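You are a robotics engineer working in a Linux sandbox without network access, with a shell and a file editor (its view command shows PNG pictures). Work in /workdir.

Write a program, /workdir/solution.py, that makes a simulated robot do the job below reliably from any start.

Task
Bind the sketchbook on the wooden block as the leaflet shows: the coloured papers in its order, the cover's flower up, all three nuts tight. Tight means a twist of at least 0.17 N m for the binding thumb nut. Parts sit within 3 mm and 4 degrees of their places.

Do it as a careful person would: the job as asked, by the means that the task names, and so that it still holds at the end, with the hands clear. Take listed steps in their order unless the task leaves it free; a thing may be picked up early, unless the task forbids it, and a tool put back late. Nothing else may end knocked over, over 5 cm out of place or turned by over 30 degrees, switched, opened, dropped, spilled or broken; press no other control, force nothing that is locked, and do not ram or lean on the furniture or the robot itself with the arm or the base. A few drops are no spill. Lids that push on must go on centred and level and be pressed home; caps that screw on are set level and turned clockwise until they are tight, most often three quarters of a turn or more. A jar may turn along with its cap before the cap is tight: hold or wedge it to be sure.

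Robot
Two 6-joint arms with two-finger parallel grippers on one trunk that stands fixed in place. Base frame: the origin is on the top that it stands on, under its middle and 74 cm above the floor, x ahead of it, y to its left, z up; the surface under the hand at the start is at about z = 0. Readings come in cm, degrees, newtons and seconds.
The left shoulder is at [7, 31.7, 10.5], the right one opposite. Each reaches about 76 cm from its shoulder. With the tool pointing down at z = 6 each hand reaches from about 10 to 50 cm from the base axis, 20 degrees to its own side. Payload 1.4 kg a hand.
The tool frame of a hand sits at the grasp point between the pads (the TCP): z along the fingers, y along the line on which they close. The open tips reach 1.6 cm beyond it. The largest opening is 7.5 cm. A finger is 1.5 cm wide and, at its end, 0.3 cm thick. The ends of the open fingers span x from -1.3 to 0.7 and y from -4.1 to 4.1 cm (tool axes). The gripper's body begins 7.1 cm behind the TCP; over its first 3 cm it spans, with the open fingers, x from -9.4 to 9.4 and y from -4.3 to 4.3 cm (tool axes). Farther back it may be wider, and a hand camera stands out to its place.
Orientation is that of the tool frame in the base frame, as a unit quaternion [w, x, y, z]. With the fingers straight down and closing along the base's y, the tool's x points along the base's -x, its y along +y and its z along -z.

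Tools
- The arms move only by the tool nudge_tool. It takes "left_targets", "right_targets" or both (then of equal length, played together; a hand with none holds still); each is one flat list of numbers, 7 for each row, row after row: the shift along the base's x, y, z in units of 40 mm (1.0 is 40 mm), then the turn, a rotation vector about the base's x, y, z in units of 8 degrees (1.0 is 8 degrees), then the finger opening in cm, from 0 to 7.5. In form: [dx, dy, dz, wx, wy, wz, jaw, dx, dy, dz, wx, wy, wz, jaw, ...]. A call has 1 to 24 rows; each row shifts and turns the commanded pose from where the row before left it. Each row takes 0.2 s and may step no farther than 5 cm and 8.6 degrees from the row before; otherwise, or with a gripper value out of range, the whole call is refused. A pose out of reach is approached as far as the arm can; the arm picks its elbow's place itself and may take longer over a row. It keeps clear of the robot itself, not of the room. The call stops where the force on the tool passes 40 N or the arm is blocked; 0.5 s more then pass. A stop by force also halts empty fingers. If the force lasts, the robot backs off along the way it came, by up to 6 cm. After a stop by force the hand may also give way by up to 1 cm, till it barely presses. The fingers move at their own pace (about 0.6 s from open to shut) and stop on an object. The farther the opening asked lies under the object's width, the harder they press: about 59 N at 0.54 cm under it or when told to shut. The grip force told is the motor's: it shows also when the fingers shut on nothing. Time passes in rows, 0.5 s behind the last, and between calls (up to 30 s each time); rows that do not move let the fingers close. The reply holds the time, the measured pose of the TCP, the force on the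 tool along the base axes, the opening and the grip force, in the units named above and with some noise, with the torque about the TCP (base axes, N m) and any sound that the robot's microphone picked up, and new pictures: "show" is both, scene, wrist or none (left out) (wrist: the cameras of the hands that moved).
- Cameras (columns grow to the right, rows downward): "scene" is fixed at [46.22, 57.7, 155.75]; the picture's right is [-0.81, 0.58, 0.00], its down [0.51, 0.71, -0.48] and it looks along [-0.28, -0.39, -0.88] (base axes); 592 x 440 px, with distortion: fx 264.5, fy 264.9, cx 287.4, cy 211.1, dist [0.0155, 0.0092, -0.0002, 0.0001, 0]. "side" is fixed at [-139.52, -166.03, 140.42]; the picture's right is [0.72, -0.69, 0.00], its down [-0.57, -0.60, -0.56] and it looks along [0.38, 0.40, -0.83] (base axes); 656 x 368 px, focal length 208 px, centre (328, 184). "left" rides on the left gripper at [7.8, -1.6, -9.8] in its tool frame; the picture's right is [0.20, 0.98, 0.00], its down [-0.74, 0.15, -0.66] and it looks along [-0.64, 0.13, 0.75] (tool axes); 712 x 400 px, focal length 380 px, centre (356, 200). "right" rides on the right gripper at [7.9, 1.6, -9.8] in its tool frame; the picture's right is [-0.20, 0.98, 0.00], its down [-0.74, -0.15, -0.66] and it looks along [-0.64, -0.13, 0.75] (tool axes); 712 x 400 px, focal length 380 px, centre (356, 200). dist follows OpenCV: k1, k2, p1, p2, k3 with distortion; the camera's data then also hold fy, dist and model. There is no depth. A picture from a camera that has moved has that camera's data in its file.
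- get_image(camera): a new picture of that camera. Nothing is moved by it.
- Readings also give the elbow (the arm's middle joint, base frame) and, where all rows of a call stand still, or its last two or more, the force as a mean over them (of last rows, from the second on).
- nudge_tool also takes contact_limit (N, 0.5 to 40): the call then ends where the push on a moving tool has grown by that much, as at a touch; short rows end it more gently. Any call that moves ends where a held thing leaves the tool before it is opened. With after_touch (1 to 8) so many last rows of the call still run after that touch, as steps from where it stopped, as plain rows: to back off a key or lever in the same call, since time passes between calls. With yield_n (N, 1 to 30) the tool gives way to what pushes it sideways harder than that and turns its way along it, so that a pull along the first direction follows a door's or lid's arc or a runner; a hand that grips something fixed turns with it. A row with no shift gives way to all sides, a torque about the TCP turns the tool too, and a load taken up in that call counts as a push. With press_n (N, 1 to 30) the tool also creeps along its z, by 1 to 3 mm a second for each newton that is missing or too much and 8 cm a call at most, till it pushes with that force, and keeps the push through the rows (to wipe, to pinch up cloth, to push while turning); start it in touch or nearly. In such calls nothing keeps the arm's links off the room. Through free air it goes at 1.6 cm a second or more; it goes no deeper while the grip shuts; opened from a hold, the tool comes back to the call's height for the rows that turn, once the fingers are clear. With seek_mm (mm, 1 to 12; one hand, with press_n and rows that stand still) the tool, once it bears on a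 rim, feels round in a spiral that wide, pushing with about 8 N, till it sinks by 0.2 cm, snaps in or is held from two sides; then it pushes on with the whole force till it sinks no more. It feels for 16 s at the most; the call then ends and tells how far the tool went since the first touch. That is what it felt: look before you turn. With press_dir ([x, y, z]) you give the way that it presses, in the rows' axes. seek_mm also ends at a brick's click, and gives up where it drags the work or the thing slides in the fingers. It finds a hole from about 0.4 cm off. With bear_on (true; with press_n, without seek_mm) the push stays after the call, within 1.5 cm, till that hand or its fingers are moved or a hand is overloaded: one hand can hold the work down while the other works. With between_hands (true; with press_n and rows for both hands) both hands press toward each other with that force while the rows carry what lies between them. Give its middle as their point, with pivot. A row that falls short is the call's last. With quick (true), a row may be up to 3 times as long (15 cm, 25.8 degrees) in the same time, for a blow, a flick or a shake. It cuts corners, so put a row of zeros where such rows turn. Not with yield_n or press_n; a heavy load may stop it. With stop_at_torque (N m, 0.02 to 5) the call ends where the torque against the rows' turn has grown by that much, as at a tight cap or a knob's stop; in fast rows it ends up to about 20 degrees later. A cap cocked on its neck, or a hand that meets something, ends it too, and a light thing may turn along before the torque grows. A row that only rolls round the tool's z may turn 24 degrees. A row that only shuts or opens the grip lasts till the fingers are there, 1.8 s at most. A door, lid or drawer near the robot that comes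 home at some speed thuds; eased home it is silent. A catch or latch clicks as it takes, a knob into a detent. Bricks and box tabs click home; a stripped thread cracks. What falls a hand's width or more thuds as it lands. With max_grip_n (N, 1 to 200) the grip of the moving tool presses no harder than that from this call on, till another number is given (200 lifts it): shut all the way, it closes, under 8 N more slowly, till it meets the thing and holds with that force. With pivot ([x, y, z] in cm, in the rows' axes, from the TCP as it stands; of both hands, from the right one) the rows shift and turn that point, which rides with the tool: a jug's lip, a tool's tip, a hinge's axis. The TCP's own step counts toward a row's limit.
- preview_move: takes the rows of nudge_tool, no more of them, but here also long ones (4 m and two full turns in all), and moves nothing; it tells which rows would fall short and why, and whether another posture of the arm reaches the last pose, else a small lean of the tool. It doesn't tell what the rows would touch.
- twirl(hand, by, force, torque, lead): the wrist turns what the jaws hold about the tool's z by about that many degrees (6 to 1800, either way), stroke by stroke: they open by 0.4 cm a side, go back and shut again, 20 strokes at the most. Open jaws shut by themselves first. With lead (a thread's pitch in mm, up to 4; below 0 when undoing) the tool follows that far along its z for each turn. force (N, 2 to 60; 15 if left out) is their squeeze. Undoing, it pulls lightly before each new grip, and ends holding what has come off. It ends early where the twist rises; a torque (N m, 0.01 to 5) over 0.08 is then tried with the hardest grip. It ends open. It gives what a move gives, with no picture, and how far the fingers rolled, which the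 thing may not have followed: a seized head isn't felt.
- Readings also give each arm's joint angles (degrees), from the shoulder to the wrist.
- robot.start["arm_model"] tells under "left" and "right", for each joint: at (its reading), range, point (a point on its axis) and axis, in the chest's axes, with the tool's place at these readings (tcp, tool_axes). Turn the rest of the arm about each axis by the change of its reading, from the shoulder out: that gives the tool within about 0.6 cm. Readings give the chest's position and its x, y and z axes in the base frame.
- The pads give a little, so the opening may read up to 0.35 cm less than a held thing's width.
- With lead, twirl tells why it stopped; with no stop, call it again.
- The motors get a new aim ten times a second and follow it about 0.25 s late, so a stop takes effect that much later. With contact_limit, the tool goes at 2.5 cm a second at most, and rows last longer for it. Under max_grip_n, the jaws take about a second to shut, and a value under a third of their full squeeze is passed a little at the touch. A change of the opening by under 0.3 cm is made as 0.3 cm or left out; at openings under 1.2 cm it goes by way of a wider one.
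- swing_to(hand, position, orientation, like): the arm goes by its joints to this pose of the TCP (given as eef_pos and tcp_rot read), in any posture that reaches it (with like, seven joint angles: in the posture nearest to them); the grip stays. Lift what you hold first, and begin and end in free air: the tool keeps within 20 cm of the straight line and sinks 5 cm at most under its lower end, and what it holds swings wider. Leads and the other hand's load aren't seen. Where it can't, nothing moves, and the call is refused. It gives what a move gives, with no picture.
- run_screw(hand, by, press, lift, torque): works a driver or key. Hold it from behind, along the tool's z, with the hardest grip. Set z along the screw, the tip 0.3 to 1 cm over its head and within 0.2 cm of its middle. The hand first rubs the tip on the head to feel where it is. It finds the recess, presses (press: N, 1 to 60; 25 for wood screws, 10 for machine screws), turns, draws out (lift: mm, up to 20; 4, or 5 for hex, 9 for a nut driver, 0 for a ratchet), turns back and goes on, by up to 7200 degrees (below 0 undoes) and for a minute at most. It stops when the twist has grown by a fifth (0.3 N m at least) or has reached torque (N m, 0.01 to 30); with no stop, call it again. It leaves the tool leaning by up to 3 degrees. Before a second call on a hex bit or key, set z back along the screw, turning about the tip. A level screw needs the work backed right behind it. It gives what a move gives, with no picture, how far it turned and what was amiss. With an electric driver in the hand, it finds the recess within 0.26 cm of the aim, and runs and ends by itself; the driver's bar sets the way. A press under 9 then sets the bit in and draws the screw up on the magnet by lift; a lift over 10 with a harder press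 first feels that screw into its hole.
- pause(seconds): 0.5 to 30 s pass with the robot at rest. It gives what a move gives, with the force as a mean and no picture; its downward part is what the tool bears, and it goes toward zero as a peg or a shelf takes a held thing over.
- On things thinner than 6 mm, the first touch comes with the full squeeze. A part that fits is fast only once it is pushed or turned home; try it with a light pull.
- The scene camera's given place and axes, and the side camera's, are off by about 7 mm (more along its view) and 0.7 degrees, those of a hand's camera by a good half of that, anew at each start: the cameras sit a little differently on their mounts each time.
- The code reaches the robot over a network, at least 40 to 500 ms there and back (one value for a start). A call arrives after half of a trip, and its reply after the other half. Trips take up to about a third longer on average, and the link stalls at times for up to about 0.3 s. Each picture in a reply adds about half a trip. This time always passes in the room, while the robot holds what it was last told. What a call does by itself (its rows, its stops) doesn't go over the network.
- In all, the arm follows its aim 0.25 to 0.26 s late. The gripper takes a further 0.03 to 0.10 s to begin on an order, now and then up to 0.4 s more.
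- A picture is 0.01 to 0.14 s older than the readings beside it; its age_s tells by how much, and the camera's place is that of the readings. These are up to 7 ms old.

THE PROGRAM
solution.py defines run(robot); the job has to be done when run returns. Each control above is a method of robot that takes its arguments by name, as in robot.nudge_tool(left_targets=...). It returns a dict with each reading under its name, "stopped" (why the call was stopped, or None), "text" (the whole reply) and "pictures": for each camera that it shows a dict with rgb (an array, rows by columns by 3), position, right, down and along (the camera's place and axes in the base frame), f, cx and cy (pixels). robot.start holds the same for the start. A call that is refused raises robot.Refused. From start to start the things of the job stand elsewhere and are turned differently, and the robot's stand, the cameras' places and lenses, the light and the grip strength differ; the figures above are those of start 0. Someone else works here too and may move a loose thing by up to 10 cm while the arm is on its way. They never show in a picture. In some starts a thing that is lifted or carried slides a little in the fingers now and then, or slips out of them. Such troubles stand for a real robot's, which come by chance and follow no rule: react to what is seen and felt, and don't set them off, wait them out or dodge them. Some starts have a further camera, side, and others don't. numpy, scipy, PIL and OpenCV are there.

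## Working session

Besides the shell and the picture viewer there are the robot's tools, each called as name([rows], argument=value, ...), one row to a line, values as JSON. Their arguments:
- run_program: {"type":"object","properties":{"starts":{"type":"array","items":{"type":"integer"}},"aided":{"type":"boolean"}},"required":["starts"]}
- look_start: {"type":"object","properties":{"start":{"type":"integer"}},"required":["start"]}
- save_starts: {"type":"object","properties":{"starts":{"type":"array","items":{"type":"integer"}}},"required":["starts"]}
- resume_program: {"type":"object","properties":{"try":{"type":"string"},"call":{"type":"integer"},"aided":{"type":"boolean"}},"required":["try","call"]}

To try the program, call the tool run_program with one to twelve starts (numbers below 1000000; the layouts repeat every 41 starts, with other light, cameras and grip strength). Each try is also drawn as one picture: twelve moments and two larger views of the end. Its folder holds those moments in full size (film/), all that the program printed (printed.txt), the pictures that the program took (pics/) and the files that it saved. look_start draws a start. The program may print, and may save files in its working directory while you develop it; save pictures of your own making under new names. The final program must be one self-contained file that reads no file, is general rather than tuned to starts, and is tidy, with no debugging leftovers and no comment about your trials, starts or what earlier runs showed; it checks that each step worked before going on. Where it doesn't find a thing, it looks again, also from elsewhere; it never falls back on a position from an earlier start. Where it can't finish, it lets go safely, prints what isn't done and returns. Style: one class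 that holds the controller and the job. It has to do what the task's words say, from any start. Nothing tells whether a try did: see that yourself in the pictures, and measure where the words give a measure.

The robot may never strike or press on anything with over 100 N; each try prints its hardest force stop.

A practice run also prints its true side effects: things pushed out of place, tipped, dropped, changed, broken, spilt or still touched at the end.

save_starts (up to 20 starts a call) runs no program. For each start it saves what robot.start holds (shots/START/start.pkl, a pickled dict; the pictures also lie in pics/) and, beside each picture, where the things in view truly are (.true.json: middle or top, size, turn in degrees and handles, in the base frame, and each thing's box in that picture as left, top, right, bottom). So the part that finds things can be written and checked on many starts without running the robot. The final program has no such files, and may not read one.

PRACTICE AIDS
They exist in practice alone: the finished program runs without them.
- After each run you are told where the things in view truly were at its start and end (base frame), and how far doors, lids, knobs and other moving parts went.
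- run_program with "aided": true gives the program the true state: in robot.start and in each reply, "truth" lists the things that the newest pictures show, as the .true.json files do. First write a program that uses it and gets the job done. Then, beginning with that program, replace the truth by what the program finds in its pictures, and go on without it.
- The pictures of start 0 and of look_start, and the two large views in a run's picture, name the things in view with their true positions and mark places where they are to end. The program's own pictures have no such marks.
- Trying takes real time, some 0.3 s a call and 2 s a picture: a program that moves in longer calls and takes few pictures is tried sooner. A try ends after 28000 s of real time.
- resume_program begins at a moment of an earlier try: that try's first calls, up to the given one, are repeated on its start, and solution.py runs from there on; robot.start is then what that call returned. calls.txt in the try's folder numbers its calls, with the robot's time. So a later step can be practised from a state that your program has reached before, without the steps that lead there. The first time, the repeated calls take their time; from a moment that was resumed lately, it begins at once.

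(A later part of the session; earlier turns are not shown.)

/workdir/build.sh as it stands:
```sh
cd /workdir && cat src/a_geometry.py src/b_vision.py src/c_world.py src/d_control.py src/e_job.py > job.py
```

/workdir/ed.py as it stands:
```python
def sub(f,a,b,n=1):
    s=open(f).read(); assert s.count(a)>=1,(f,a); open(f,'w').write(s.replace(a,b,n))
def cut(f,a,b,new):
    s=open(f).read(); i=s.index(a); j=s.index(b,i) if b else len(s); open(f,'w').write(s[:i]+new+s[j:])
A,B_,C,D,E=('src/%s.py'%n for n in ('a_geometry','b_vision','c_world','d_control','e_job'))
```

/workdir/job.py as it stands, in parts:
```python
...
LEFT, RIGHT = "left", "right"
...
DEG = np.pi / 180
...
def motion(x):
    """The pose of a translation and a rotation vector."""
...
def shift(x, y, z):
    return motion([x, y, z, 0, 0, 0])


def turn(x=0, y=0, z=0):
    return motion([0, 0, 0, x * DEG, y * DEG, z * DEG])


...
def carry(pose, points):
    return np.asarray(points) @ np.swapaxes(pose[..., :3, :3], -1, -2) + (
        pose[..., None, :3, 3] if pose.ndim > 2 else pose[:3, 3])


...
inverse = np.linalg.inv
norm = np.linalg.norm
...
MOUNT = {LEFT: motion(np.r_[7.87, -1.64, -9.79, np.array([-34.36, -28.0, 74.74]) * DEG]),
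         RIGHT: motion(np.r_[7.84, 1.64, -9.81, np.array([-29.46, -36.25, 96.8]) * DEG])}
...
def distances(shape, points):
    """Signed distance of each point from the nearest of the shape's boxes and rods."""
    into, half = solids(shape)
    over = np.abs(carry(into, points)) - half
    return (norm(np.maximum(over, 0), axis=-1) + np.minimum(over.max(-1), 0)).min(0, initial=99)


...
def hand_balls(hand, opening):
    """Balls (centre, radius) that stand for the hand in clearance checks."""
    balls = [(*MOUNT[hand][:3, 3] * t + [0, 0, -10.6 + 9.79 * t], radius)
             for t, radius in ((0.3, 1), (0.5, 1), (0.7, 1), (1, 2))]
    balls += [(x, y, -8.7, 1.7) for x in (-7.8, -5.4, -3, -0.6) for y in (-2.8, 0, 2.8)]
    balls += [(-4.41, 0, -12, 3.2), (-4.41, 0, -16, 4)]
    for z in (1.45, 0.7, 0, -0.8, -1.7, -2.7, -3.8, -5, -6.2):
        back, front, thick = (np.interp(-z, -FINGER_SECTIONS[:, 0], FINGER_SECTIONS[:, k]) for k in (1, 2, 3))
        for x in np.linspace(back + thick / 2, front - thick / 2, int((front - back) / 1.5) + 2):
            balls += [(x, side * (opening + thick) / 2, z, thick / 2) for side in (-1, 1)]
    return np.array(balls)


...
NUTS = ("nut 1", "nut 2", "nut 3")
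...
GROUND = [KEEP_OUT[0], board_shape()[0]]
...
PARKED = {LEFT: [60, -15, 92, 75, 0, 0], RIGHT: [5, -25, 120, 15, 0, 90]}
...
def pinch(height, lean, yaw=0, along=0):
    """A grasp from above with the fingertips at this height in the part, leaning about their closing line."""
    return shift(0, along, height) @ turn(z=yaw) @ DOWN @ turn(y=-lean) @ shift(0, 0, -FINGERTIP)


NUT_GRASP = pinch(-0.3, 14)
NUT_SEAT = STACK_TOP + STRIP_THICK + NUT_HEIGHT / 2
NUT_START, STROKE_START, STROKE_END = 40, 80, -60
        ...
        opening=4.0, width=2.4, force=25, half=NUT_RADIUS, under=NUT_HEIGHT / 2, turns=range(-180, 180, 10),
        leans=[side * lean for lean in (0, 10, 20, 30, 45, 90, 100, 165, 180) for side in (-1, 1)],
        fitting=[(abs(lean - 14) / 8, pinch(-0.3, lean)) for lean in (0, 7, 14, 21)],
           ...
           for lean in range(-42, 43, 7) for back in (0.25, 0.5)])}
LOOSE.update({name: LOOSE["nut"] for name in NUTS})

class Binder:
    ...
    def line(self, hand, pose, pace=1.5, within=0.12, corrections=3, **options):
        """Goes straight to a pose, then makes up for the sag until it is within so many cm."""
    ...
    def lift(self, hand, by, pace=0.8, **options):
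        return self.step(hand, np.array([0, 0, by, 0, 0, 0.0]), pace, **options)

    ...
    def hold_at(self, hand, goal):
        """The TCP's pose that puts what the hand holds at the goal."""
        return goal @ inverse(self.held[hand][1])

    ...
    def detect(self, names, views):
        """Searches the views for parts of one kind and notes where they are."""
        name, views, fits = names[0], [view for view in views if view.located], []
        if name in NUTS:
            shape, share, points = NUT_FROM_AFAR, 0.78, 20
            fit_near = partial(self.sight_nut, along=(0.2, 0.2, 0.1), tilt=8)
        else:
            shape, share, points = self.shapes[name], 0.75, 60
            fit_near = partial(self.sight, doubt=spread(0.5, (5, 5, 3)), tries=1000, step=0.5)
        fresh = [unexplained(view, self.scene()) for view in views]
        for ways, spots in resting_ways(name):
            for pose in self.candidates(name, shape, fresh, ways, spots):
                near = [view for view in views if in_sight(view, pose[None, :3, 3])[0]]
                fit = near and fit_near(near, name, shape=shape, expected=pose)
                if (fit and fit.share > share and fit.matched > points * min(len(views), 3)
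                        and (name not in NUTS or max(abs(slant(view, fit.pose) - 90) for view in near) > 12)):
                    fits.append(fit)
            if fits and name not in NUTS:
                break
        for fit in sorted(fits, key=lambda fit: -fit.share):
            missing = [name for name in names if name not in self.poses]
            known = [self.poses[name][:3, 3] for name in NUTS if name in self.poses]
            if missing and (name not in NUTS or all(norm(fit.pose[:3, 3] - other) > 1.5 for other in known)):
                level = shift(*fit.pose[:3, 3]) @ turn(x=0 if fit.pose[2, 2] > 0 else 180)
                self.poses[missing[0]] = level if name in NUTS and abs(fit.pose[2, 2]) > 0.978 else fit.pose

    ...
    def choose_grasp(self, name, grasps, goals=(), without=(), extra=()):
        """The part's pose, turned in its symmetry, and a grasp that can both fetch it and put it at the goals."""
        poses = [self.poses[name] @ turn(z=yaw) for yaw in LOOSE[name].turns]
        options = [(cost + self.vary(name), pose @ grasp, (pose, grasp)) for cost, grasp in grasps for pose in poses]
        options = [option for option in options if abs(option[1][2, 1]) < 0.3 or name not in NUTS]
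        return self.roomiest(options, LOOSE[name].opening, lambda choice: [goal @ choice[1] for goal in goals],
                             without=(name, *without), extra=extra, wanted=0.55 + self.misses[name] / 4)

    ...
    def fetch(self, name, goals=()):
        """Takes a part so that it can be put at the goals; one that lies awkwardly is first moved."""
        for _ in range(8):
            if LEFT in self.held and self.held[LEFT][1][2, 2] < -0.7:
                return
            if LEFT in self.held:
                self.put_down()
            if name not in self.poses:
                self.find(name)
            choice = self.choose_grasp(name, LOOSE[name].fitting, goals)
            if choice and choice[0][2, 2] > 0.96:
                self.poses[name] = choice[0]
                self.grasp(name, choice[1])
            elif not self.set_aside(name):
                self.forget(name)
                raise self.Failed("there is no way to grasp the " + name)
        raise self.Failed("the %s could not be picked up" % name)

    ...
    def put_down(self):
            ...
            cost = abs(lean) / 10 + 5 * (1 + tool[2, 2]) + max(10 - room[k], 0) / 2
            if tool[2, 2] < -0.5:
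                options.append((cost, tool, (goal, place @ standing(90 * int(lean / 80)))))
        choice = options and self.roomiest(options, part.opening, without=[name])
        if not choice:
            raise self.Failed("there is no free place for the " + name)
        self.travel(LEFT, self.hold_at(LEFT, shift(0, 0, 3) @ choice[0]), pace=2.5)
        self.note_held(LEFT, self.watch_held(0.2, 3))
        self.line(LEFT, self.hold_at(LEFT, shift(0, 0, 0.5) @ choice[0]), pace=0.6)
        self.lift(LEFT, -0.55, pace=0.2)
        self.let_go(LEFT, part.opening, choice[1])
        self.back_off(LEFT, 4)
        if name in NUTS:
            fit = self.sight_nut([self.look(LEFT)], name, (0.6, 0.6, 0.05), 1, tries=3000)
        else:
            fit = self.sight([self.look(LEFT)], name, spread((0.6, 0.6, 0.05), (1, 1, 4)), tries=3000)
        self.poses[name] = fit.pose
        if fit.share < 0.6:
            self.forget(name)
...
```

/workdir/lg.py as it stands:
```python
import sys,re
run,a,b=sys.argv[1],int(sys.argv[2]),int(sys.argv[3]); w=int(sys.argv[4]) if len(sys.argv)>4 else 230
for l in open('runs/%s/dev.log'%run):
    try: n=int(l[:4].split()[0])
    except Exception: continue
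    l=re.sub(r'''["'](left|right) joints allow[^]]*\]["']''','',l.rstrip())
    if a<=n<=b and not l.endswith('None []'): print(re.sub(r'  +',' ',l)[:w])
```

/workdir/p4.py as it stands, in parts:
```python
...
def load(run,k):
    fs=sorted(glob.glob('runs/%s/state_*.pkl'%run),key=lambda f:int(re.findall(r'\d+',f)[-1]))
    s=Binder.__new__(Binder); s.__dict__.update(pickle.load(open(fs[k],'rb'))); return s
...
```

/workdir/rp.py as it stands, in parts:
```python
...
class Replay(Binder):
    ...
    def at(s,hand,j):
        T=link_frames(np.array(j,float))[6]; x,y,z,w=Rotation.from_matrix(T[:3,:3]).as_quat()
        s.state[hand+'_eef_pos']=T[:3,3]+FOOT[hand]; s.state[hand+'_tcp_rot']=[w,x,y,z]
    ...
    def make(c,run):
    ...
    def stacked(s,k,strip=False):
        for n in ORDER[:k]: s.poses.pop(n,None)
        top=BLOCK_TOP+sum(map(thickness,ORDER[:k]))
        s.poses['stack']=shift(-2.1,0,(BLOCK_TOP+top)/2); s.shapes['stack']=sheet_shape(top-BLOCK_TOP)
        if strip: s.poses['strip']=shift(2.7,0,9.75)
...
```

```bash
cd /workdir && python3 lg.py 036_start149 655 700 210 | grep -v "locate\|route" 
```

```text
655 detect 2 3s [('nut 1', '[-14.30 23.66 2.05 | -41.99 79.50 44.46]')] truth [-14.3 23.6 2. ] y147 t90 [-18.1 5.7 1.5] y100 t0 [-10.7 -9.1 1.5] y-111 t0
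656 jaws left 4.0 F[0. 0. 1.] T[ 0.01 0.01 -0.01] w4.00 g 0.1
658 sight nut 1 0.96 97 at [-14.14 23.90 1.98 | -90.47 -40.99 -86.18] d [0.16 0.24 -0.07 | -0.07 0.05 3.06] truth [-14.3 23.6 2. ] y147 t90 [-18.1 5.7 1.5] y100 t0 [-10.7 -9.1 1.5] y-111 t0
658 sight nut 1 0.91 61 at [-14.02 24.10 1.98 | 51.95 -79.64 35.21] d [0.29 0.44 -0.07 | 0.01 -0.01 0.29] truth [-14.3 23.6 2. ] y147 t90 [-18.1 5.7 1.5] y100 t0 [-10.7 -9.1 1.5] y-111 t0
660 line left [-15.2 21.22 4.5 ] err [0.03 0.07 0.02 | 0.21 0.00 0.08] F[ 0. -0. -1.] T[-0.02 0. 0.01] w4.00 room 27
661 sight nut 1 0.89 87 at [-14.12 23.99 1.95 | -91.10 -40.47 -86.70] d [0.02 0.09 -0.02 | -0.13 0.08 -0.84] truth [-14.3 23.6 2. ] y147 t90 [-18.1 5.7 1.5] y100 t0 [-10.7 -9.1 1.5] y-111 t0
661 sight nut 1 0.86 57 at [-13.98 24.18 1.95 | 51.22 -80.00 34.46] d [0.16 0.28 -0.03 | 0.08 -0.05 -3.76] truth [-14.3 23.6 2. ] y147 t90 [-18.1 5.7 1.5] y100 t0 [-10.7 -9.1 1.5] y-111 t0
665 line left [-14.53 22.91 3.12] err [-0.02 0.05 -0.05 | 0.04 0.02 0.02] F[1. 0. 0.] T[0. 0. 0.03] w4.00 room 28
666 jaws left 0 F[-1. 0. 1.] T[ 0.02 -0.01 0.01] w2.23 g 20.7
667 step left [0.00 0.00 4.00 | 0.00 0.00 0.00] went [-0.04 -0.10 3.91 | -0.09 0.14 -0.01] F[ 0. -0. -2.] T[ 0.04 -0.06 -0.04] w2.23
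669 sight nut 1 0.99 75 at [-17.00 17.93 5.24 | -64.42 -75.29 -61.57] d [-0.02 -0.14 0.03 | -2.08 -0.35 -0.41] truth [-16.9 17.6 5.2] y-170 t93 [-18.1 5.7 1.5] y100 t0 [-10.7 -9.1 1.5] y-111 t0
670 line left [-16.78 17.04 3.84] err [-0.03 -0.09 -0.07 | -0.11 0.12 -0.01] F[-1. -1. 1.] T[-0.03 0.02 0.02] w2.23 room 36
671 step left [0.00 0.00 -0.55 | 0.00 0.00 0.00] went [-0.05 -0.04 -0.47 | -0.19 0.16 -0.01] F[-1. -1. 1.] T[-0.03 0.01 -0.06] w2.23
672 jaws left 4.0 F[-1. 0. -0.] T[-0.03 0.04 0.03] w4.03 g 0.1
673 step left [0.57 -3.01 2.57 | 0.00 0.00 0.00] went [0.66 -2.95 2.53 | -0.11 -0.27 0.04] F[ 0. 0. -1.] T[-0.02 -0.01 -0.02] w4.03
674 sight nut 1 0.94 79 at [-16.90 17.75 2.00 | -61.74 -73.35 -62.15] d [0.10 -0.25 -0.10 | 0.37 0.07 -0.18] truth [-16.8 17.6 2. ] y-170 t90 [-18.1 5.7 1.5] y100 t0 [-10.7 -9.1 1.5] y-111 t0
674 sight nut 1 0.77 43 at [-16.96 18.05 1.99 | 78.44 -63.41 77.86] d [0.04 0.05 -0.11 | 0.42 0.08 2.09] truth [-16.8 17.6 2. ] y-170 t90 [-18.1 5.7 1.5] y100 t0 [-10.7 -9.1 1.5] y-111 t0
675 jaws left 4.0 F[-0. 0. -1.] T[-0.03 0.02 -0.03] w4.03 g 0.0
677 sight nut 1 0.99 100 at [-16.90 17.78 1.98 | -60.38 -74.09 -60.78] d [-0.00 0.02 -0.02 | 0.00 0.00 1.82] truth [-16.8 17.6 2. ] y-170 t90 [-18.1 5.7 1.5] y100 t0 [-10.7 -9.1 1.5] y-111 t0
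677 sight nut 1 0.88 61 at [-16.96 18.06 1.98 | 78.13 -63.57 77.64] d [-0.06 0.31 -0.02 | -0.01 -0.01 1.91] truth [-16.8 17.6 2. ] y-170 t90 [-18.1 5.7 1.5] y100 t0 [-10.7 -9.1 1.5] y-111 t0
678 line left [-16.35 15.1 4.67] err [-0.06 0.03 0.15 | 0.11 -0.45 0.25] F[-0. 0. 2.] T[-0.02 0.03 0.05] w4.03 room 40
679 sight nut 1 0.98 98 at [-16.91 17.84 1.98 | -61.36 -73.45 -61.86] d [-0.01 0.07 -0.00 | 0.09 0.02 -1.39] truth [-16.8 17.6 2. ] y-170 t90 [-18.1 5.7 1.5] y100 t0 [-10.7 -9.1 1.5] y-111 t0
679 sight nut 1 0.87 59 at [-16.96 18.11 1.98 | 77.77 -63.98 77.13] d [-0.06 0.33 0.00 | 0.09 0.02 -0.54] truth [-16.8 17.6 2. ] y-170 t90 [-18.1 5.7 1.5] y100 t0 [-10.7 -9.1 1.5] y-111 t0
680 line left [-16.72 16.77 3.21] err [-0.01 -0.01 -0.03 | -0.12 -0.06 -0.06] F[ 1. -1. 1.] T[ 0. -0.01 0.01] w4.03 room 36
681 jaws left 0 F[ 0. -0. -1.] T[-0.02 0.01 0.04] w2.14 g 26.2
682 step left [0.00 0.00 4.00 | 0.00 0.00 0.00] went [0.00 0.01 3.95 | 0.00 -0.01 0.00] F[ 1. 0. -2.] T[ 0.01 -0.05 -0.01] w2.14
684 sight nut 1 0.97 73 at [-16.95 18.00 5.47 | -61.60 -74.48 -61.52] d [0.00 0.01 -0.02 | -0.48 -0.08 0.64] truth [-16.9 17.7 5.4] y-170 t90 [-18.1 5.7 1.5] y100 t0 [-10.7 -9.1 1.5] y-111 t0
685 line left [-16.8 16.86 3.75] err [-0.00 -0.03 -0.10 | -0.30 -0.05 0.03] F[-1. -1. 1.] T[0.02 0.06 0.04] w2.14 room 36
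686 step left [0.00 0.00 -0.55 | 0.00 0.00 0.00] went [0.01 0.01 -0.54 | -0.03 0.03 -0.08] F[1. 0. 1.] T[-0.02 0.01 0.02] w2.14
687 jaws left 4.0 F[-0. -0. 1.] T[0. 0. 0.] w4.03 g 0.0
688 step left [0.51 -2.92 2.68 | 0.00 0.00 0.00] went [0.68 -2.93 2.64 | -0.24 -0.41 -0.39] F[1. 0. 0.] T[0. 0.03 0. ] w4.03
689 sight nut 1 0.93 78 at [-16.99 18.05 2.03 | -62.13 -73.35 -62.34] d [0.01 0.05 -0.07 | 0.19 0.03 -0.54] truth [-17. 17.6 2. ] y-171 t90 [-18.1 5.7 1.5] y100 t0 [-10.7 -9.1 1.5] y-111 t0
689 sight nut 1 0.84 49 at [-17.04 18.34 2.03 | 77.74 -64.16 76.97] d [-0.04 0.34 -0.07 | 0.59 0.09 0.96] truth [-17. 17.6 2. ] y-171 t90 [-18.1 5.7 1.5] y100 t0 [-10.7 -9.1 1.5] y-111 t0
690 jaws left 4.0 F[ 2. 1. -0.] T[-0.06 0.03 -0.01] w4.03 g 0.2
692 sight nut 1 0.96 99 at [-16.98 17.98 2.04 | -61.16 -73.88 -61.37] d [0.01 -0.06 0.00 | 0.01 0.00 1.30] truth [-17. 17.6 2. ] y-171 t90 [-18.1 5.7 1.5] y100 t0 [-10.7 -9.1 1.5] y-111 t0
692 sight nut 1 0.86 61 at [-17.04 18.29 2.03 | 78.08 -63.37 77.84] d [-0.05 0.25 -0.00 | -0.01 -0.00 2.42] truth [-17. 17.6 2. ] y-171 t90 [-18.1 5.7 1.5] y100 t0 [-10.7 -9.1 1.5] y-111 t0
694 line left [-16.47 15.31 4.74] err [-0.06 0.02 -0.07 | 0.46 0.09 -0.22] F[2. 0. 1.] T[-0.01 0.06 0.02] w4.03 room 38
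695 sight nut 1 0.96 97 at [-17.00 18.07 2.01 | -62.03 -73.28 -62.35] d [-0.02 0.09 -0.02 | 0.09 0.02 -1.26] truth [-17. 17.6 2. ] y-171 t90 [-18.1 5.7 1.5] y100 t0 [-10.7 -9.1 1.5] y-111 t0
695 sight nut 1 0.84 58 at [-17.05 18.35 2.02 | 78.13 -63.35 77.87] d [-0.07 0.37 -0.02 | -0.01 -0.00 1.17] truth [-17. 17.6 2. ] y-171 t90 [-18.1 5.7 1.5] y100 t0 [-10.7 -9.1 1.5] y-111 t0
696 line left [-16.82 17.01 3.24] err [-0.05 -0.01 -0.01 | 0.12 -0.07 0.12] F[ 0. -0. 0.] T[0.02 0.04 0.02] w4.03 room 35
697 jaws left 0 F[0. 0. 0.] T[ 0. 0.03 -0.03] w2.14 g 25.4
698 step left [0.00 0.00 4.00 | 0.00 0.00 0.00] went [-0.05 -0.02 3.94 | 0.03 -0.03 0.08] F[ 0. -0. -2.] T[ 0. 0. -0.02] w2.14
700 sight nut 1 0.99 76 at [-16.92 18.03 5.39 | -62.94 -74.74 -61.04] d [0.00 -0.02 -0.05 | -1.07 -0.18 0.49] truth [-16.9 17.6 5.3] y-171 t91 [-18.1 5.7 1.5] y100 t0 [-10.7 -9.1 1.5] y-111 t0
```

```bash
cd /workdir && python3 lg.py 036_start149 1197 1316 200 | grep -v "locate\|route" | sed -E 's/ d \[[^]]*\]//; s/\[ *-1[78]\.[0-9]* +5\.[0-9]* +1\.5\] y[0-9]* t0//; s/\[ *-7\.9 -19\.1 +1\.5\] y-16 t180//' | cut -c1-170
```

```text
1197 detect 2 3s [('nut 3', '[-17.00 5.50 1.47 | 0.00 0.00 0.00]')] truth [-8.5 7.1 1.5] y-165 t180  
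1197 MARK nut 3 t 1653.8
1198 jaws left 4.0 F[ 0. -1. 0.] T[ 0.01 -0.01 -0.01] w3.97 g 0.1
1200 sight nut 1 0.88 93 at [-8.59 7.11 1.51 | 173.82 -46.58 0.36] truth [-8.5 7.1 1.5] y-165 t180  
1200 sight nut 1 0.85 62 at [-8.69 7.16 1.28 | -0.04 -0.17 -30.00] truth [-8.5 7.1 1.5] y-165 t180  
1201 line left [-10.94 8.47 4.2 ] err [0.01 0.03 0.13 | 0.29 -0.49 -0.09] F[-0. 0. 0.] T[-0.01 -0.01 -0.02] w3.97 room 42
1202 sight nut 1 0.89 97 at [-8.57 7.10 1.50 | -173.73 46.55 -0.30] truth [-8.5 7.1 1.5] y-165 t180  
1202 sight nut 1 0.77 63 at [-8.62 7.13 1.25 | 0.14 -0.25 -30.00] truth [-8.5 7.1 1.5] y-165 t180  
1206 line left [-9.65 7.72 2.58] err [0.07 -0.03 -0.04 | -0.03 0.07 -0.04] F[ 0. 1. -0.] T[-0.02 -0.01 -0.03] w3.97 room 40
1207 jaws left 0 F[-1. -1. -0.] T[ 0.01 -0.03 -0.02] w2.29 g 25.4
1208 step left [0.00 0.00 4.00 | 0.00 0.00 0.00] went [-0.15 -0.06 3.87 | -0.24 0.58 0.10] F[ 1. 0. -4.] T[ 0. 0.04 -0.04] w2.29
1211 sight nut 1 0.83 69 at [-16.84 -9.08 5.69 | -30.77 86.29 31.38] truth [-16.8 -9. 5.4] y129 t91  
1212 line left [-17.77 -9.58 3.64] err [-0.01 0.06 0.02 | 0.05 -0.03 -0.06] F[-0. 0. -0.] T[-0.01 0.06 -0.01] w2.29 room 24
1213 step left [0.00 0.00 -0.55 | 0.00 0.00 0.00] went [0.00 -0.05 -0.24 | 0.28 0.10 -0.11] F[-1. -5. 16.] T[-0.84 1.65 0.55] w2.29
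1214 jaws left 4.0 F[-0. -7. 20.] T[-1. 2.04 0.88] w3.94 g 0.1
1215 step left [-2.35 -1.84 2.66 | 0.00 0.00 0.00] went [-2.62 -1.47 2.10 | 0.36 1.02 0.10] F[0. 1. 0.] T[-0.03 -0.03 -0.03] w4.00
1216 sight nut 1 0.88 78 at [-16.70 -9.46 2.09 | -31.38 87.07 30.80] truth [-16.6 -9.4 2. ] y130 t90  
1216 sight nut 1 0.78 47 at [-16.49 -9.29 2.10 | 103.46 36.94 -105.37] truth [-16.6 -9.4 2. ] y130 t90  
1217 jaws left 4.0 F[ 0. 1. -0.] T[-0.03 -0.04 -0.02] w4.00 g 0.0
1219 sight nut 1 0.91 96 at [-16.69 -9.46 2.09 | -31.79 87.05 31.15] truth [-16.6 -9.4 2. ] y130 t90  
1219 sight nut 1 0.82 60 at [-16.48 -9.28 2.09 | 102.74 37.64 -104.85] truth [-16.6 -9.4 2. ] y130 t90  
1221 line left [-18.73 -11.17 4.85] err [-0.01 0.04 -0.01 | 0.08 0.02 0.29] F[-1. 0. -0.] T[-0.05 0.03 0. ] w4.00 room 29
1222 sight nut 1 0.87 95 at [-16.68 -9.46 2.06 | -31.69 87.04 31.08] truth [-16.6 -9.4 2. ] y130 t90  
1222 sight nut 1 0.70 73 at [-16.48 -9.28 2.05 | 103.11 37.25 -105.17] truth [-16.6 -9.4 2. ] y130 t90  
1226 line left [-17.49 -10.13 3.32] err [0.05 0.07 -0.00 | 0.13 0.11 0.03] F[-2. -2. 4.] T[-0.48 0.39 -0.1 ] w3.97 room 25
1227 jaws left 0 F[-0. -2. -0.] T[ 0.04 -0.01 0.01] w2.14 g 26.2
1228 step left [0.00 0.00 4.00 | 0.00 0.00 0.00] went [-0.02 -0.07 3.86 | -0.46 -0.22 -0.27] F[ 0. 0. -2.] T[0. 0.03 0.01] w2.14
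1230 sight nut 1 0.74 60 at [-16.91 -9.00 5.35 | -32.07 86.14 33.08] truth [-16.9 -9. 5.2] y132 t90  
1232 line left [-17.8 -9.54 3.94] err [-0.03 -0.06 -0.03 | -0.16 -0.07 0.17] F[-1. 1. -1.] T[-0.02 0.01 0.02] w2.14 room 23
1233 step left [0.00 0.00 -0.55 | 0.00 0.00 0.00] went [0.01 0.01 -0.38 | 0.38 0.13 -0.07] F[-1. -2. 8.] T[-0.43 0.86 0.18] w2.11
1234 jaws left 4.0 F[ 0. -6. 14.] T[-0.65 1.35 0.68] w3.97 g 0.1
1235 step left [-2.44 -1.79 2.62 | 0.00 0.00 0.00] went [-2.77 -1.40 2.18 | 0.82 1.34 0.07] F[ 1. -0. -1.] T[ 0. 0. -0.03] w4.03
1236 sight nut 1 0.87 77 at [-17.00 -9.02 2.11 | -31.16 86.97 30.66] truth [-17. -9. 2.] y129 t90  
1236 sight nut 1 0.78 47 at [-16.79 -8.85 2.11 | 103.42 37.10 -105.21] truth [-17. -9. 2.] y129 t90  
1237 jaws left 4.0 F[0. 1. 0.] T[-0.01 -0.06 -0.01] w4.03 g 0.1
1239 sight nut 1 0.91 96 at [-17.02 -9.04 2.15 | -23.56 90.24 38.23] truth [-17. -9. 2.] y129 t90  
1239 sight nut 1 0.82 60 at [-16.80 -8.86 2.17 | 103.17 47.26 -111.75] truth [-17. -9. 2.] y129 t90  
1241 line left [-18.78 -11.09 4.86] err [0.00 0.00 -0.03 | 0.07 0.22 -0.17] F[-0. -2. -1.] T[0. 0.05 0.05] w4.03 room 25
1242 sight nut 1 0.87 95 at [-17.01 -9.03 2.11 | -23.55 90.26 38.21] truth [-17. -9. 2.] y129 t90  
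1242 sight nut 1 0.72 75 at [-16.81 -8.86 2.11 | 103.29 47.12 -111.86] truth [-17. -9. 2.] y129 t90  
1243 !! nudge_tool stopped in row 3 (left hand): the force on the tool changed by as much as was asked; the commanded pose now lies on the row's line, as far along as the
1243 line left [-17.69 -9.86 3.35] err [-0.45 -0.45 0.70 | -0.12 -0.29 0.19] F[-2. 0. 7.] T[-0.68 0.44 -0.1 ] w4.00 room 30
1244 jaws left 0 F[ 0. -0. -0.] T[0.01 0. 0.01] w0.03 g 0.0
1245 jaws left 4.0 F[-4. 1. 8.] T[-0.74 0.54 -0.43] w3.97 g 0.0
1246 step left [-1.47 -1.71 1.98 | 0.00 0.00 0.00] went [-1.20 -2.16 1.64 | -1.72 -0.89 -0.29] F[ 0. 2. -0.] T[-0.09 -0.02 0. ] w4.03
1247 jaws left 7.5 F[ 0. -1. -1.] T[ 0.04 0.01 -0.04] w7.50 g 0.1
1252 detect 2 2s [('nut 1', '[-17.02 -9.00 2.10 | -30.57 85.95 30.62]')] truth [-17. -9. 2.] y129 t90  
1252 MEETS [-81. -0. 142. 69. 40. 52.]
1253 jaws left 4.0 F[-1. -0. 0.] T[-0.04 -0.01 -0.02] w4.00 g 0.0
1255 sight nut 1 0.99 102 at [-16.92 -8.87 1.99 | -103.66 -38.16 -104.02] truth [-17. -9. 2.] y129 t90  
1255 sight nut 1 0.87 60 at [-16.71 -8.69 1.99 | 31.33 -86.17 31.31] truth [-17. -9. 2.] y129 t90  
1257 line left [-18.99 -10.63 4.7 ] err [-0.05 0.08 -0.11 | -0.06 0.00 -0.27] F[-0. -2. -0.] T[ 0.03 -0.01 0.01] w4.00 room 26
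1258 sight nut 1 0.90 89 at [-16.88 -8.84 1.98 | -103.96 -37.73 -104.40] truth [-17. -9. 2.] y129 t90  
1258 sight nut 1 0.85 57 at [-16.63 -8.62 1.98 | 31.22 -86.18 31.22] truth [-17. -9. 2.] y129 t90  
1260 line left [-17.71 -9.53 3.21] err [0.03 -0.03 0.01 | -0.04 0.17 0.01] F[-0. -3. 0.] T[-0.05 0.05 -0.03] w4.00 room 27
1261 jaws left 0 F[ 0. -1. 0.] T[-0.05 0.06 -0.04] w2.14 g 25.3
1262 step left [0.00 0.00 4.00 | 0.00 0.00 0.00] went [-0.09 0.07 3.87 | 0.19 0.07 -0.15] F[ 0. 1. -2.] T[-0.01 0. -0.01] w2.14
1264 !! nudge_tool stopped in row 4 (left hand): the held thing left the tool; the commanded pose is now the measured one ['heard: thud']
1264 TROUBLE the nut 1 slipped out of the left hand
1265 jaws left 1.0 F[-0. 0. 0.] T[-0.01 -0.01 0. ] w0.99 g 0.0
1266 jaws left 7.5 F[ 0. -0. -0.] T[ 0.03 0.01 -0.02] w7.50 g 0.0
1270 detect 2 2s [('nut 1', '[-23.69 -14.53 0.61 | 180.00 0.00 0.00]')] truth [-23.7 -14.5 0.6] y-91 t180  
1270 MEETS [ -92. -28. 144. 76. 40. -103.]
1270 MEETS [ 9. -30. 145. 76. -41. 105.]
1271 jaws left 4.0 F[ 0. 1. -0.] T[-0.05 0.02 0.02] w4.03 g 0.2
1273 sight nut 1 0.93 99 at [-23.82 -14.59 0.66 | -177.26 -31.26 -0.36] truth [-23.7 -14.5 0.6] y-91 t180  
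1273 sight nut 1 0.84 61 at [-23.95 -14.64 0.45 | -0.03 -0.25 20.00] truth [-23.7 -14.5 0.6] y-91 t180  
1274 line left [-26.38 -15.52 3.36] err [0.00 0.08 0.04 | -0.26 -0.05 0.27] F[-0. -2. 1.] T[0. 0.02 0.01] w4.03 room 15
1275 sight nut 1 0.86 94 at [-23.81 -14.59 0.68 | 177.24 31.25 0.57] truth [-23.7 -14.5 0.6] y-91 t180  
1275 sight nut 1 0.58 60 at [-23.71 -14.53 0.63 | -0.05 -0.22 20.00] truth [-23.7 -14.5 0.6] y-91 t180  
1277 line left [-24.98 -15.02 1.74] err [0.01 0.03 -0.01 | 0.19 -0.04 0.06] F[-1. -1. 1.] T[-0.02 0.05 0.01] w4.03 room 22
1278 jaws left 0 F[-1. -2. 0.] T[-0.01 -0.01 0.01] w2.14 g 25.7
1279 step left [0.00 0.00 4.00 | 0.00 0.00 0.00] went [-0.07 0.06 3.93 | 0.14 -0.08 -0.32] F[ 1. 0. -2.] T[-0.04 0.02 0. ] w2.14
1282 line left [-17.84 -9.72 6.32] err [-0.14 0.11 -0.12 | 0.30 0.11 0.09] F[1. 0. 1.] T[0.01 0. 0. ] w2.14 room 27
1283 sight nut 1 0.71 61 at [-17.07 -8.91 5.33 | -28.12 79.32 32.62] truth [-17.1 -9. 4.9] y130 t89  
1287 line left [-17.74 -9.6 3.77] err [-0.01 0.02 0.00 | -0.25 -0.05 0.15] F[-1. 2. 0.] T[0.03 0.01 0. ] w2.14 room 25
1288 step left [0.00 0.00 -0.55 | 0.00 0.00 0.00] went [0.04 0.06 -0.27 | 0.72 -0.39 -0.14] F[-0. -0. 3.] T[0.01 0.07 0.04] w2.14
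1289 jaws left 4.0 F[ 0. -0. 1.] T[0.03 0. 0.05] w4.03 g 0.0
1290 step left [-1.99 -1.71 3.02 | 0.00 0.00 0.00] went [-2.15 -1.86 2.65 | -0.37 0.42 -0.19] F[ 0. 1. -1.] T[-0.02 -0.05 -0.04] w4.03
1291 sight nut 1 0.82 76 at [-17.02 -9.01 2.11 | -31.55 86.72 31.13] truth [-17. -9.1 2. ] y130 t90  
1291 sight nut 1 0.67 60 at [-16.84 -8.85 2.07 | 103.45 36.39 -105.99] truth [-17. -9.1 2. ] y130 t90  
1292 jaws left 4.0 F[ 0. 1. -1.] T[ 0.03 0. -0.03] w4.03 g 0.1
1294 line left [-20.93 -12.29 7.1 ] err [0.02 0.17 -0.04 | 0.27 0.12 -0.11] F[ 0. 2. -0.] T[-0.02 -0.05 -0.03] w4.03 room 19
1295 sight nut 1 0.86 91 at [-17.05 -9.04 2.15 | -31.80 86.82 31.29] truth [-17. -9.1 2. ] y130 t90  
1295 sight nut 1 0.79 58 at [-16.84 -8.86 2.17 | 103.11 37.57 -104.80] truth [-17. -9.1 2. ] y130 t90  
1297 line left [-19.08 -10.76 4.91] err [-0.03 0.04 -0.04 | -0.08 0.36 0.11] F[-1. -1. -1.] T[-0.01 0.03 0.03] w4.03 room 28
1298 sight nut 1 0.83 91 at [-17.06 -9.05 2.18 | -31.37 86.97 30.85] truth [-17. -9.1 2. ] y130 t90  
1298 sight nut 1 0.69 72 at [-16.85 -8.87 2.16 | 103.40 37.19 -105.13] truth [-17. -9.1 2. ] y130 t90  
1302 line left [-17.87 -9.72 3.44] err [0.02 -0.04 0.03 | 0.06 0.05 -0.26] F[-2. -4. 13.] T[-0.58 1.44 0.46] w4.00 room 24
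1303 jaws left 0 F[-1. -2. 3.] T[-0.11 0.37 0.05] w2.14 g 25.3
1304 step left [0.00 0.00 4.00 | 0.00 0.00 0.00] went [0.12 -0.21 3.77 | -0.61 -0.37 0.20] F[ 0. -0. -2.] T[-0.04 0.01 -0.07] w2.14
1308 sight nut 1 0.85 68 at [-16.85 -8.82 5.21 | 47.26 80.09 -47.36] truth [-16.8 -8.9 5. ] y29 t90  
1312 line left [-17.46 -8.12 3.95] err [-0.14 -0.15 0.14 | -0.98 0.81 -0.02] F[-14. 6. 32.] T[3.77 1.2 1.45] w2.11 room 17
1313 !! nudge_tool stopped in row 3 (left hand): the force on the tool passed its limit at 50 N (the readings are from after the stop); the commanded pose is now the meas
1313 TROUBLE the left arm was stopped: stopped in row 3 (left hand): the force on the tool passed its limit at 50 N (the readings are from after the stop); the commanded 
1314 step left [0.00 0.00 3.50 | 0.00 0.00 0.00] went [-0.03 0.01 3.13 | 0.16 0.07 0.08] F[-1. 1. -1.] T[ 0. 0.02 -0.01] w2.14
1315 !! nudge_tool stopped in row 14 (left hand): the held thing left the tool; the commanded pose is now the measured one []
1315 TROUBLE the nut 1 slipped out of the left hand
1316 jaws left 1.0 F[-0. -0. -0.] T[-0.01 0.01 -0.01] w0.99 g 0.0
```

```bash
cd /workdir && cat > r6.py <<'E'
from rp import *
import re
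run='runs/036_start149'; V=sorted(int(os.path.basename(p)[:4]) for p in glob.glob(run+'/views/*.pkl')); pos=None
s=Replay.make('035_start149'); s.stacked(8,True); s.at(RIGHT,PARKED[RIGHT])
print('foot',s.model[LEFT][:3])
for l in open(run+'/dev.log'):
    m=re.match(r'\s*(\d+)\s+line left \[([^]]*)\] err \[([^|]*)\|.*F\[([^]]*)\] T\[([^]]*)\] w(\S+)',l); m2=re.match(r'\s*(\d+)\s+step left \[([^]]*)\] went \[([^|]*)\|.*F\[([^]]*)\] T\[([^]]*)\] w(\S+)',l)
    a=lambda t: np.array(t.split(),float)
    if m: pos=a(m[2])+a(m[3])
    elif m2 and pos is not None: pos=pos+a(m2[3]); m=m2
    else: continue
    n=int(m[1]); F=a(m[4]); T=a(m[5])
    if pos[2]>4.2 or (m2 and a(m2[2])[2]>0): continue
    d=pickle.load(open(run+'/views/%04d.pkl'%max(k for k in V if k<n),'rb')); P=d['view']['camera']@inverse(MOUNT[LEFT]@motion(d['model'][18:])); P[:3,3]=pos
    lean=np.degrees(np.arccos(-P[2,2])); side='cam' if P[2,0]<0 else 'body'
    if lean<25 or (n<1100 and n>700): continue
    b=hand_balls(LEFT,float(m[6])); c=carry(P,b[:,:3]); low=(distances(GROUND,c)-b[:,3])[:18]
    out='%d lean %.0f %s y%.2f pos %s F%s low %.2f@%s'%(n,lean,side,P[2,1],pos.round(1),F,low.min(),c[low.argmin()].round(0))
    if norm(F)>4.5:
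        r=np.cross(F,T)/(F@F)*100; out+=' contact work %s tool %s dir %s'%((pos+r).round(1),(P[:3,:3].T@r).round(1),(P[:3,:3].T@F/norm(F)).round(1))
    print(out)
E
python3 r6.py | sed -E 's/ +/ /g; s/\[ /[/g'
```

```text
foot [-35.8 -3.91 10.57]
665 lean 52 cam y0.18 pos [-14.6 23. 3.1] F[1. 0. 0.] low 0.40@[-20. 11. 3.]
670 lean 47 cam y-0.00 pos [-16.8 17. 3.8] F[-1. -1. 1.] low 2.24@[-13. 4. 5.]Traceback (most recent call last):
  File "/workdir/r6.py", line 13, in <module>
    if pos[2]>4.2 or (m2 and a(m2[2])[2]>0): continue
                             ~^^^^^^^
  File "/workdir/r6.py", line 8, in <lambda>
    a=lambda t: np.array(t.split(),float)
                ~~~~~~~~^^^^^^^^^^^^^^^^^
ValueError: could not convert string to float: '|'
```

```bash
cd /workdir && sed -i 's/a(m2\[2\])\[2\]>0/float(m2[2].split()[2])>0/' r6.py && python3 r6.py | sed -E 's/ +/ /g; s/\[ /[/g'
```

```text
foot [-35.8 -3.91 10.57]
665 lean 52 cam y0.18 pos [-14.6 23. 3.1] F[1. 0. 0.] low 0.40@[-20. 11. 3.]
670 lean 47 cam y-0.00 pos [-16.8 17. 3.8] F[-1. -1. 1.] low 2.24@[-13. 4. 5.]
671 lean 47 cam y-0.00 pos [-16.9 16.9 3.3] F[-1. -1. 1.] low 1.77@[-13. 4. 5.]
680 lean 48 cam y-0.01 pos [-16.7 16.8 3.2] F[1. -1. 1.] low 1.44@[-12. 4. 4.]
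685 lean 48 cam y0.00 pos [-16.8 16.8 3.6] F[-1. -1. 1.] low 2.05@[-13. 4. 5.]
686 lean 48 cam y0.00 pos [-16.8 16.8 3.1] F[1. 0. 1.] low 1.51@[-13. 4. 4.]
696 lean 49 cam y0.00 pos [-16.9 17. 3.2] F[0. -0. 0.] low 1.42@[-13. 4. 4.]
1112 lean 48 cam y-0.00 pos [-16.8 16.9 3.2] F[2. 0. -2.] low 1.55@[-13. 4. 4.]
1118 lean 48 cam y0.00 pos [-16.9 16.8 3.8] F[1. 0. 0.] low 2.10@[-13. 4. 5.]
1119 lean 48 cam y0.00 pos [-16.8 16.8 3.4] F[0. -0. 0.] low 1.68@[-13. 4. 5.]
1132 lean 49 cam y-0.00 pos [-16.7 17. 3.3] F[-1. -0. -1.] low 1.47@[-13. 4. 4.]
1206 lean 43 cam y0.01 pos [-9.6 7.7 2.5] F[0. 1. -0.] low 2.15@[-22. 13. 5.]
1212 lean 47 body y-0.01 pos [-17.8 -9.5 3.7] F[-0. 0. -0.] low 2.15@[-25. -19. 4.]
1213 lean 47 body y-0.01 pos [-17.8 -9.6 3.4] F[-1. -5. 16.] low 1.91@[-25. -19. 4.] contact work [-28.1 -14.1 1.3] tool [-8.9 -3. -6.5] dir [0.5 0.2 -0.8]
1226 lean 47 body y0.00 pos [-17.4 -10.1 3.3] F[-2. -2. 4.] low 1.93@[-28. -15. 4.] contact work [-23.1 -18.9 -3.9] tool [-12.2 3.1 -2.3] dir [0.2 0. -1. ]
1232 lean 48 body y-0.01 pos [-17.8 -9.6 3.9] F[-1. 1. -1.] low 2.29@[-25. -19. 4.]
1233 lean 48 body y-0.01 pos [-17.8 -9.6 3.5] F[-1. -2. 8.] low 1.91@[-25. -19. 4.] contact work [-28.3 -14.3 1. ] tool [-9.3 -3.1 -6.5] dir [0.5 0.1 -0.8]
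1243 lean 47 body y-0.17 pos [-18.1 -10.3 4. ] F[-2. 0. 7.] low 2.16@[-25. -20. 4.] contact work [-24. -19.7 2.4] tool [-7.9 3.8 -6.9] dir [0.5 -0.3 -0.8]
1260 lean 48 cam y-0.00 pos [-17.7 -9.6 3.2] F[-0. -3. 0.] low 2.43@[-27. -19. 4.]
1274 lean 42 cam y-0.00 pos [-26.4 -15.4 3.4] F[-0. -2. 1.] low 4.11@[-38. -21. 6.]
1277 lean 42 cam y-0.01 pos [-25. -15. 1.7] F[-1. -1. 1.] low 2.36@[-37. -21. 4.]
1287 lean 48 body y-0.01 pos [-17.8 -9.6 3.8] F[-1. 2. 0.] low 2.15@[-25. -19. 4.]
1288 lean 48 body y-0.01 pos [-17.7 -9.5 3.5] F[-0. -0. 3.] low 1.88@[-25. -19. 4.]
1302 lean 47 body y-0.00 pos [-17.8 -9.8 3.5] F[-2. -4. 13.] low 2.09@[-25. -19. 4.] contact work [-28.7 -13.3 0.7] tool [-9.3 -4.3 -5.8] dir [0.5 0.1 -0.9]
1312 lean 48 body y-0.00 pos [-17.6 -8.3 4.1] F[-14. 6. 32.] low 1.57@[-21. 3. 4.] contact work [-20. 3. 1.] tool [-9.7 -3.5 -6. ] dir [0.4 0.3 -0.9]
1332 lean 41 cam y0.01 pos [-19.8 -13.7 4.1] F[0. 1. -1.] low 4.85@[-32. -17. 7.]
1335 lean 42 cam y0.01 pos [-18.4 -13.6 2.6] F[-2. -1. 1.] low 3.24@[-31. -17. 5.]
1344 lean 48 body y0.00 pos [-17.8 -9.6 4. ] F[-1. 1. -0.] low 2.33@[-28. -15. 4.]
1345 lean 48 body y0.00 pos [-17.7 -9.7 3.6] F[0. 1. 2.] low 1.90@[-28. -15. 4.]
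1358 lean 47 body y-0.00 pos [-17.8 -9.8 3.4] F[-1. -5. 13.] low 1.97@[-25. -19. 4.] contact work [-29.3 -14.7 0.6] tool [-10.2 -3.7 -6.8] dir [0.5 0.2 -0.8]
1365 lean 48 body y-0.01 pos [-17.8 -9.5 4. ] F[0. -1. -2.] low 2.29@[-25. -19. 4.]
1366 lean 48 body y-0.01 pos [-17.8 -9.5 3.6] F[-1. -0. 4.] low 1.92@[-25. -19. 4.]
1379 lean 46 body y0.00 pos [-17.8 -9.6 3.3] F[-0. -0. 2.] low 2.04@[-29. -15. 4.]
1384 lean 47 body y-0.00 pos [-17.8 -9.6 3.9] F[-1. 0. 0.] low 2.33@[-25. -19. 4.]
1385 lean 47 body y-0.00 pos [-17.8 -9.6 3.4] F[-1. -0. 4.] low 1.87@[-25. -19. 4.]
1398 lean 46 body y0.00 pos [-17.8 -9.7 3.4] F[-1. -4. 4.] low 2.06@[-28. -15. 4.] contact work [-25.8 -11.3 -0.2] tool [-7.5 -4. -2.7] dir [0.1 0.4 -0.9]
1403 lean 48 body y-0.01 pos [-17.8 -9.5 4. ] F[1. 0. 0.] low 2.35@[-25. -19. 4.]
1404 lean 48 body y-0.01 pos [-17.8 -9.6 3.6] F[-2. 1. 7.] low 1.88@[-25. -19. 4.] contact work [-25.3 -17.3 2.5] tool [-7.9 1. -7.2] dir [0.6 -0.3 -0.7]
1417 lean 46 body y0.00 pos [-17.8 -9.7 3.4] F[-1. 0. 5.] low 2.06@[-29. -15. 4.] contact work [-29.8 -14.2 1. ] tool [-10. -4.3 -7. ] dir [0.6 -0.1 -0.8]
1422 lean 47 body y0.00 pos [-17.9 -9.6 3.8] F[1. -0. 0.] low 2.31@[-29. -15. 4.]
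1423 lean 47 body y0.00 pos [-17.8 -9.6 3.4] F[-1. -3. 10.] low 1.90@[-29. -15. 4.] contact work [-28.7 -14.4 0.9] tool [-9.6 -3.4 -6.7] dir [0.5 0.2 -0.8]
1434 lean 47 body y0.00 pos [-17.8 -9.7 3.3] F[-0. 1. 7.] low 1.86@[-29. -15. 4.] contact work [-26. -16.3 4.3] tool [-6.5 -0.3 -8.3] dir [0.8 -0.1 -0.6]
1442 lean 48 body y-0.01 pos [-17.9 -9.7 4.1] F[0. 1. -0.] low 2.46@[-25. -19. 4.]
1443 lean 48 body y-0.01 pos [-17.9 -9.6 3.8] F[-0. 1. 7.] low 2.17@[-25. -19. 4.] contact work [-26.6 -18.2 5. ] tool [-7.2 1. -9.8] dir [0.8 -0.1 -0.6]
1453 lean 48 body y-0.17 pos [-18. -10.2 4. ] F[0. 1. 0.] low 2.02@[-25. -20. 4.]
1488 lean 50 cam y0.17 pos [-17.6 -9.6 3.2] F[1. 2. -1.] low 1.89@[-26. -19. 4.]
1528 lean 42 cam y-0.01 pos [-8.2 -17.8 2.5] F[2. -0. -0.] low 2.27@[-12. -5. 5.]
1534 lean 47 body y-0.00 pos [-17.9 -9.5 3.8] F[-0. -0. 0.] low 2.32@[-25. -19. 4.]
1535 lean 47 body y-0.00 pos [-17.9 -9.5 3.3] F[-1. -2. 8.] low 1.87@[-25. -19. 4.] contact work [-29.1 -14.9 0.6] tool [-10.2 -3.1 -6.9] dir [0.5 0.1 -0.8]
1545 lean 48 body y-0.18 pos [-18.2 -10.2 4. ] F[-1. 1. 0.] low 2.07@[-25. -20. 4.]
1580 lean 49 cam y0.00 pos [-17.8 -9.4 3.2] F[0. 2. -1.] low 2.29@[-27. -19. 4.]
1586 lean 47 cam y-0.01 pos [-17.6 -8. 4. ] F[0. -1. 1.] low 3.40@[-26. 3. 5.]
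1587 lean 47 cam y-0.01 pos [-17.6 -8. 3.4] F[-0. -0. 0.] low 2.81@[-26. 3. 5.]
1598 lean 32 body y0.17 pos [-17.2 -9.4 3.4] F[1. -1. 1.] low 3.66@[-15. -21. 6.]
1607 lean 50 cam y-0.00 pos [-17.4 -8.2 2.9] F[1. 0. -0.] low 1.79@[-25. 2. 4.]
1608 lean 50 cam y-0.00 pos [-17.5 -8.3 2.5] F[-1. 0. 3.] low 1.32@[-25. 2. 3.]
1686 lean 51 cam y0.00 pos [-16. -9.4 3. ] F[-0. 0. -1.] low 1.53@[-24. -20. 4.]
1693 lean 40 body y0.00 pos [-17.8 12.4 3.2] F[-1. 2. -1.] low 3.26@[-28. 19. 5.]
1694 lean 40 body y0.00 pos [-17.8 12.5 2.8] F[0. -1. -0.] low 2.86@[-28. 19. 5.]
1728 lean 42 cam y0.00 pos [-14.5 1.4 2.6] F[2. 1. 0.] low 3.13@[-25. 9. 5.]
```

```bash
cd /workdir && cp job.py job_old.py && python3 - <<'E'
from ed import *
sub(C,"""    balls += [(-4.41, 0, -12, 3.2), (-4.41, 0, -16, 4)]
""","""    balls += [(-4.41, 0, -12, 3.2), (-4.41, 0, -16, 4)]
    balls += [(-8.6, side * (opening / 2 + 1.4), -6.2, 1.4) for side in (-1, 1)]
""")
sub(C,'''NUT_GRASP = pinch(-0.3, 14)
''','''def slanting_pinch(lean):
    """A grasp of a nut's rim from any side: from above at a lean of 0, from its collar at 180."""
    return shift(0.45 * np.sin(lean * DEG), 0, 0) @ pinch(-0.3 * np.cos(lean * DEG) ** 3, lean)


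NUT_GRASP = pinch(-0.3, 14)
''')
cut(C,"        leans=[side * lean for lean in (0, 10, 20, 30, 45, 90","LOOSE.update(",'''        leans=[side * lean for lean in (0, 10, 20, 30, 45, 58, 90, 96, 102, 165, 180) for side in (-1, 1)],
        fitting=[(abs(lean - 14) / 8, pinch(-0.3, lean)) for lean in (0, 7, 14, 21)],
        moving=[(abs(lean) / 20 + max(abs(lean) - 133, 0) / 5 + 3 * back + abs(side) / 5,
                 turn(x=side) @ slanting_pinch(lean) @ shift(0, 0, -back))
                for lean, back, side in product(range(-175, 176, 7), (0, 0.25, 0.5), range(-20, 21, 10))
                if not side or abs(lean) < 60])}
''')
sub(E,"""        options = [option for option in options if abs(option[1][2, 1]) < 0.3 or name not in NUTS]
""","""        if name in NUTS:
            options = [option for option in options if abs(option[1][2, 1]) < 0.3 and option[1][2, 2] < -0.45]
""")
sub(E,"self.held[LEFT][1][2, 2] < -0.7:","self.held[LEFT][1][2, 2] < -0.8:")
sub(E,"""        self.line(LEFT, self.hold_at(LEFT, shift(0, 0, 0.5) @ choice[0]), pace=0.6)
        self.lift(LEFT, -0.55, pace=0.2)
""","""        if self.line(LEFT, self.hold_at(LEFT, shift(0, 0, 0.5) @ choice[0]), pace=0.6, contact_limit=8):
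            self.lift(LEFT, -0.55, pace=0.2, contact_limit=8)
""")
E
sh build.sh; ls -t *.py | head -30 | tr '\n' ' '; cat feas2.py | head -40; python3 -c "
import pickle; L=pickle.load(open('layouts.pkl','rb')); print(type(L),len(L)); print(L[0] if isinstance(L,list) else list(L.items())[0])" | cut -c1-900
```

```text
job.py job_old.py r6.py solution.py nut_stub.py drop.py r5.py r4.py r3.py r2.py r1.py q12.py q11.py q10.py rp.py q9.py q8.py q7.py pm.py q6.py q5.py q4.py q3.py q2.py q1.py st1.py e4.py g4.py devrun.py e3.py from aik import *
np.set_printoptions(precision=0,suppress=True,linewidth=170)
H=np.array([[0,0,1.],[0,1,0],[-1,0,0]])
SL={'blue':(-7.2,-25.5),'yellow':(4.8,-25.5),'front':(-7.2,25.5),'green':(-3.2,25.5),'pink':(4.8,25.5)}
def place(B,zh,tilt,gx,gy,ang,roll):
    S=Ry(tilt); o=np.array([B[0]+2.7,B[1],zh])
    return o+S@[gx,gy,0], S@Rz(ang)@H@Rz(roll)
def pick(B,sl,face,gx,gy,ang,roll,lift=0):
    S=np.array([[0,0,-1.],[0,face,0],[face,0,0]]).T; o=np.array([B[0]+sl[0],B[1]+sl[1],2.0+lift])
    return o+S@[gx,gy,0], S@Rz(ang)@H@Rz(roll)
for B in ((41,34),(36,34),(41,39),(36,39)):
  print('B',B)
  pl={}
  for gy in (-6,-4,-2,0,2,4,6):
    for ang in range(-60,61,5):
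      if abs(ang)>15 and gy*np.sign(ang)>-(abs(ang)-25)/5: continue
      for roll in(90,-90):
        for tilt in range(0,22):
            qs=[aik('left',*place(B,zh,tilt,-8.7,gy,ang,roll)) for zh in (11.5,8.0)]
            if min(margin(q) for q in qs)>3 and abs(qs[0][4]-90)<83: pl[(gy,ang,roll)]=(tilt,qs[0]); break
  for n,sl in SL.items():
    res=[]
    for (gy,ang,roll),(tilt,q) in pl.items():
        for face in ((-1,) if n=='front' else (-1,1)):
            qs=[aik('left',*pick(B,sl,face,-8.7,gy,ang,roll,l)) for l in (0,4)]
            if min(margin(a) for a in qs)>2: res.append((tilt,abs(ang),gy,ang,roll,face,qs[0],q))
    res.sort(key=lambda r:r[:2])
    for r in res[:1]: print('  ',n,'tilt',r[0],'gy,ang,roll,face',r[2:6],r[6],r[7])
<class 'dict'> 41
(0, (array([41., 34.,  0.]), [(array([-15.8,  -2.8,   1.5]), 0), (array([ 1. , 13.4,  1.5]), 0)], [(array([-12.2,  24.7,   3.5]), 89.0, 0)]))
```

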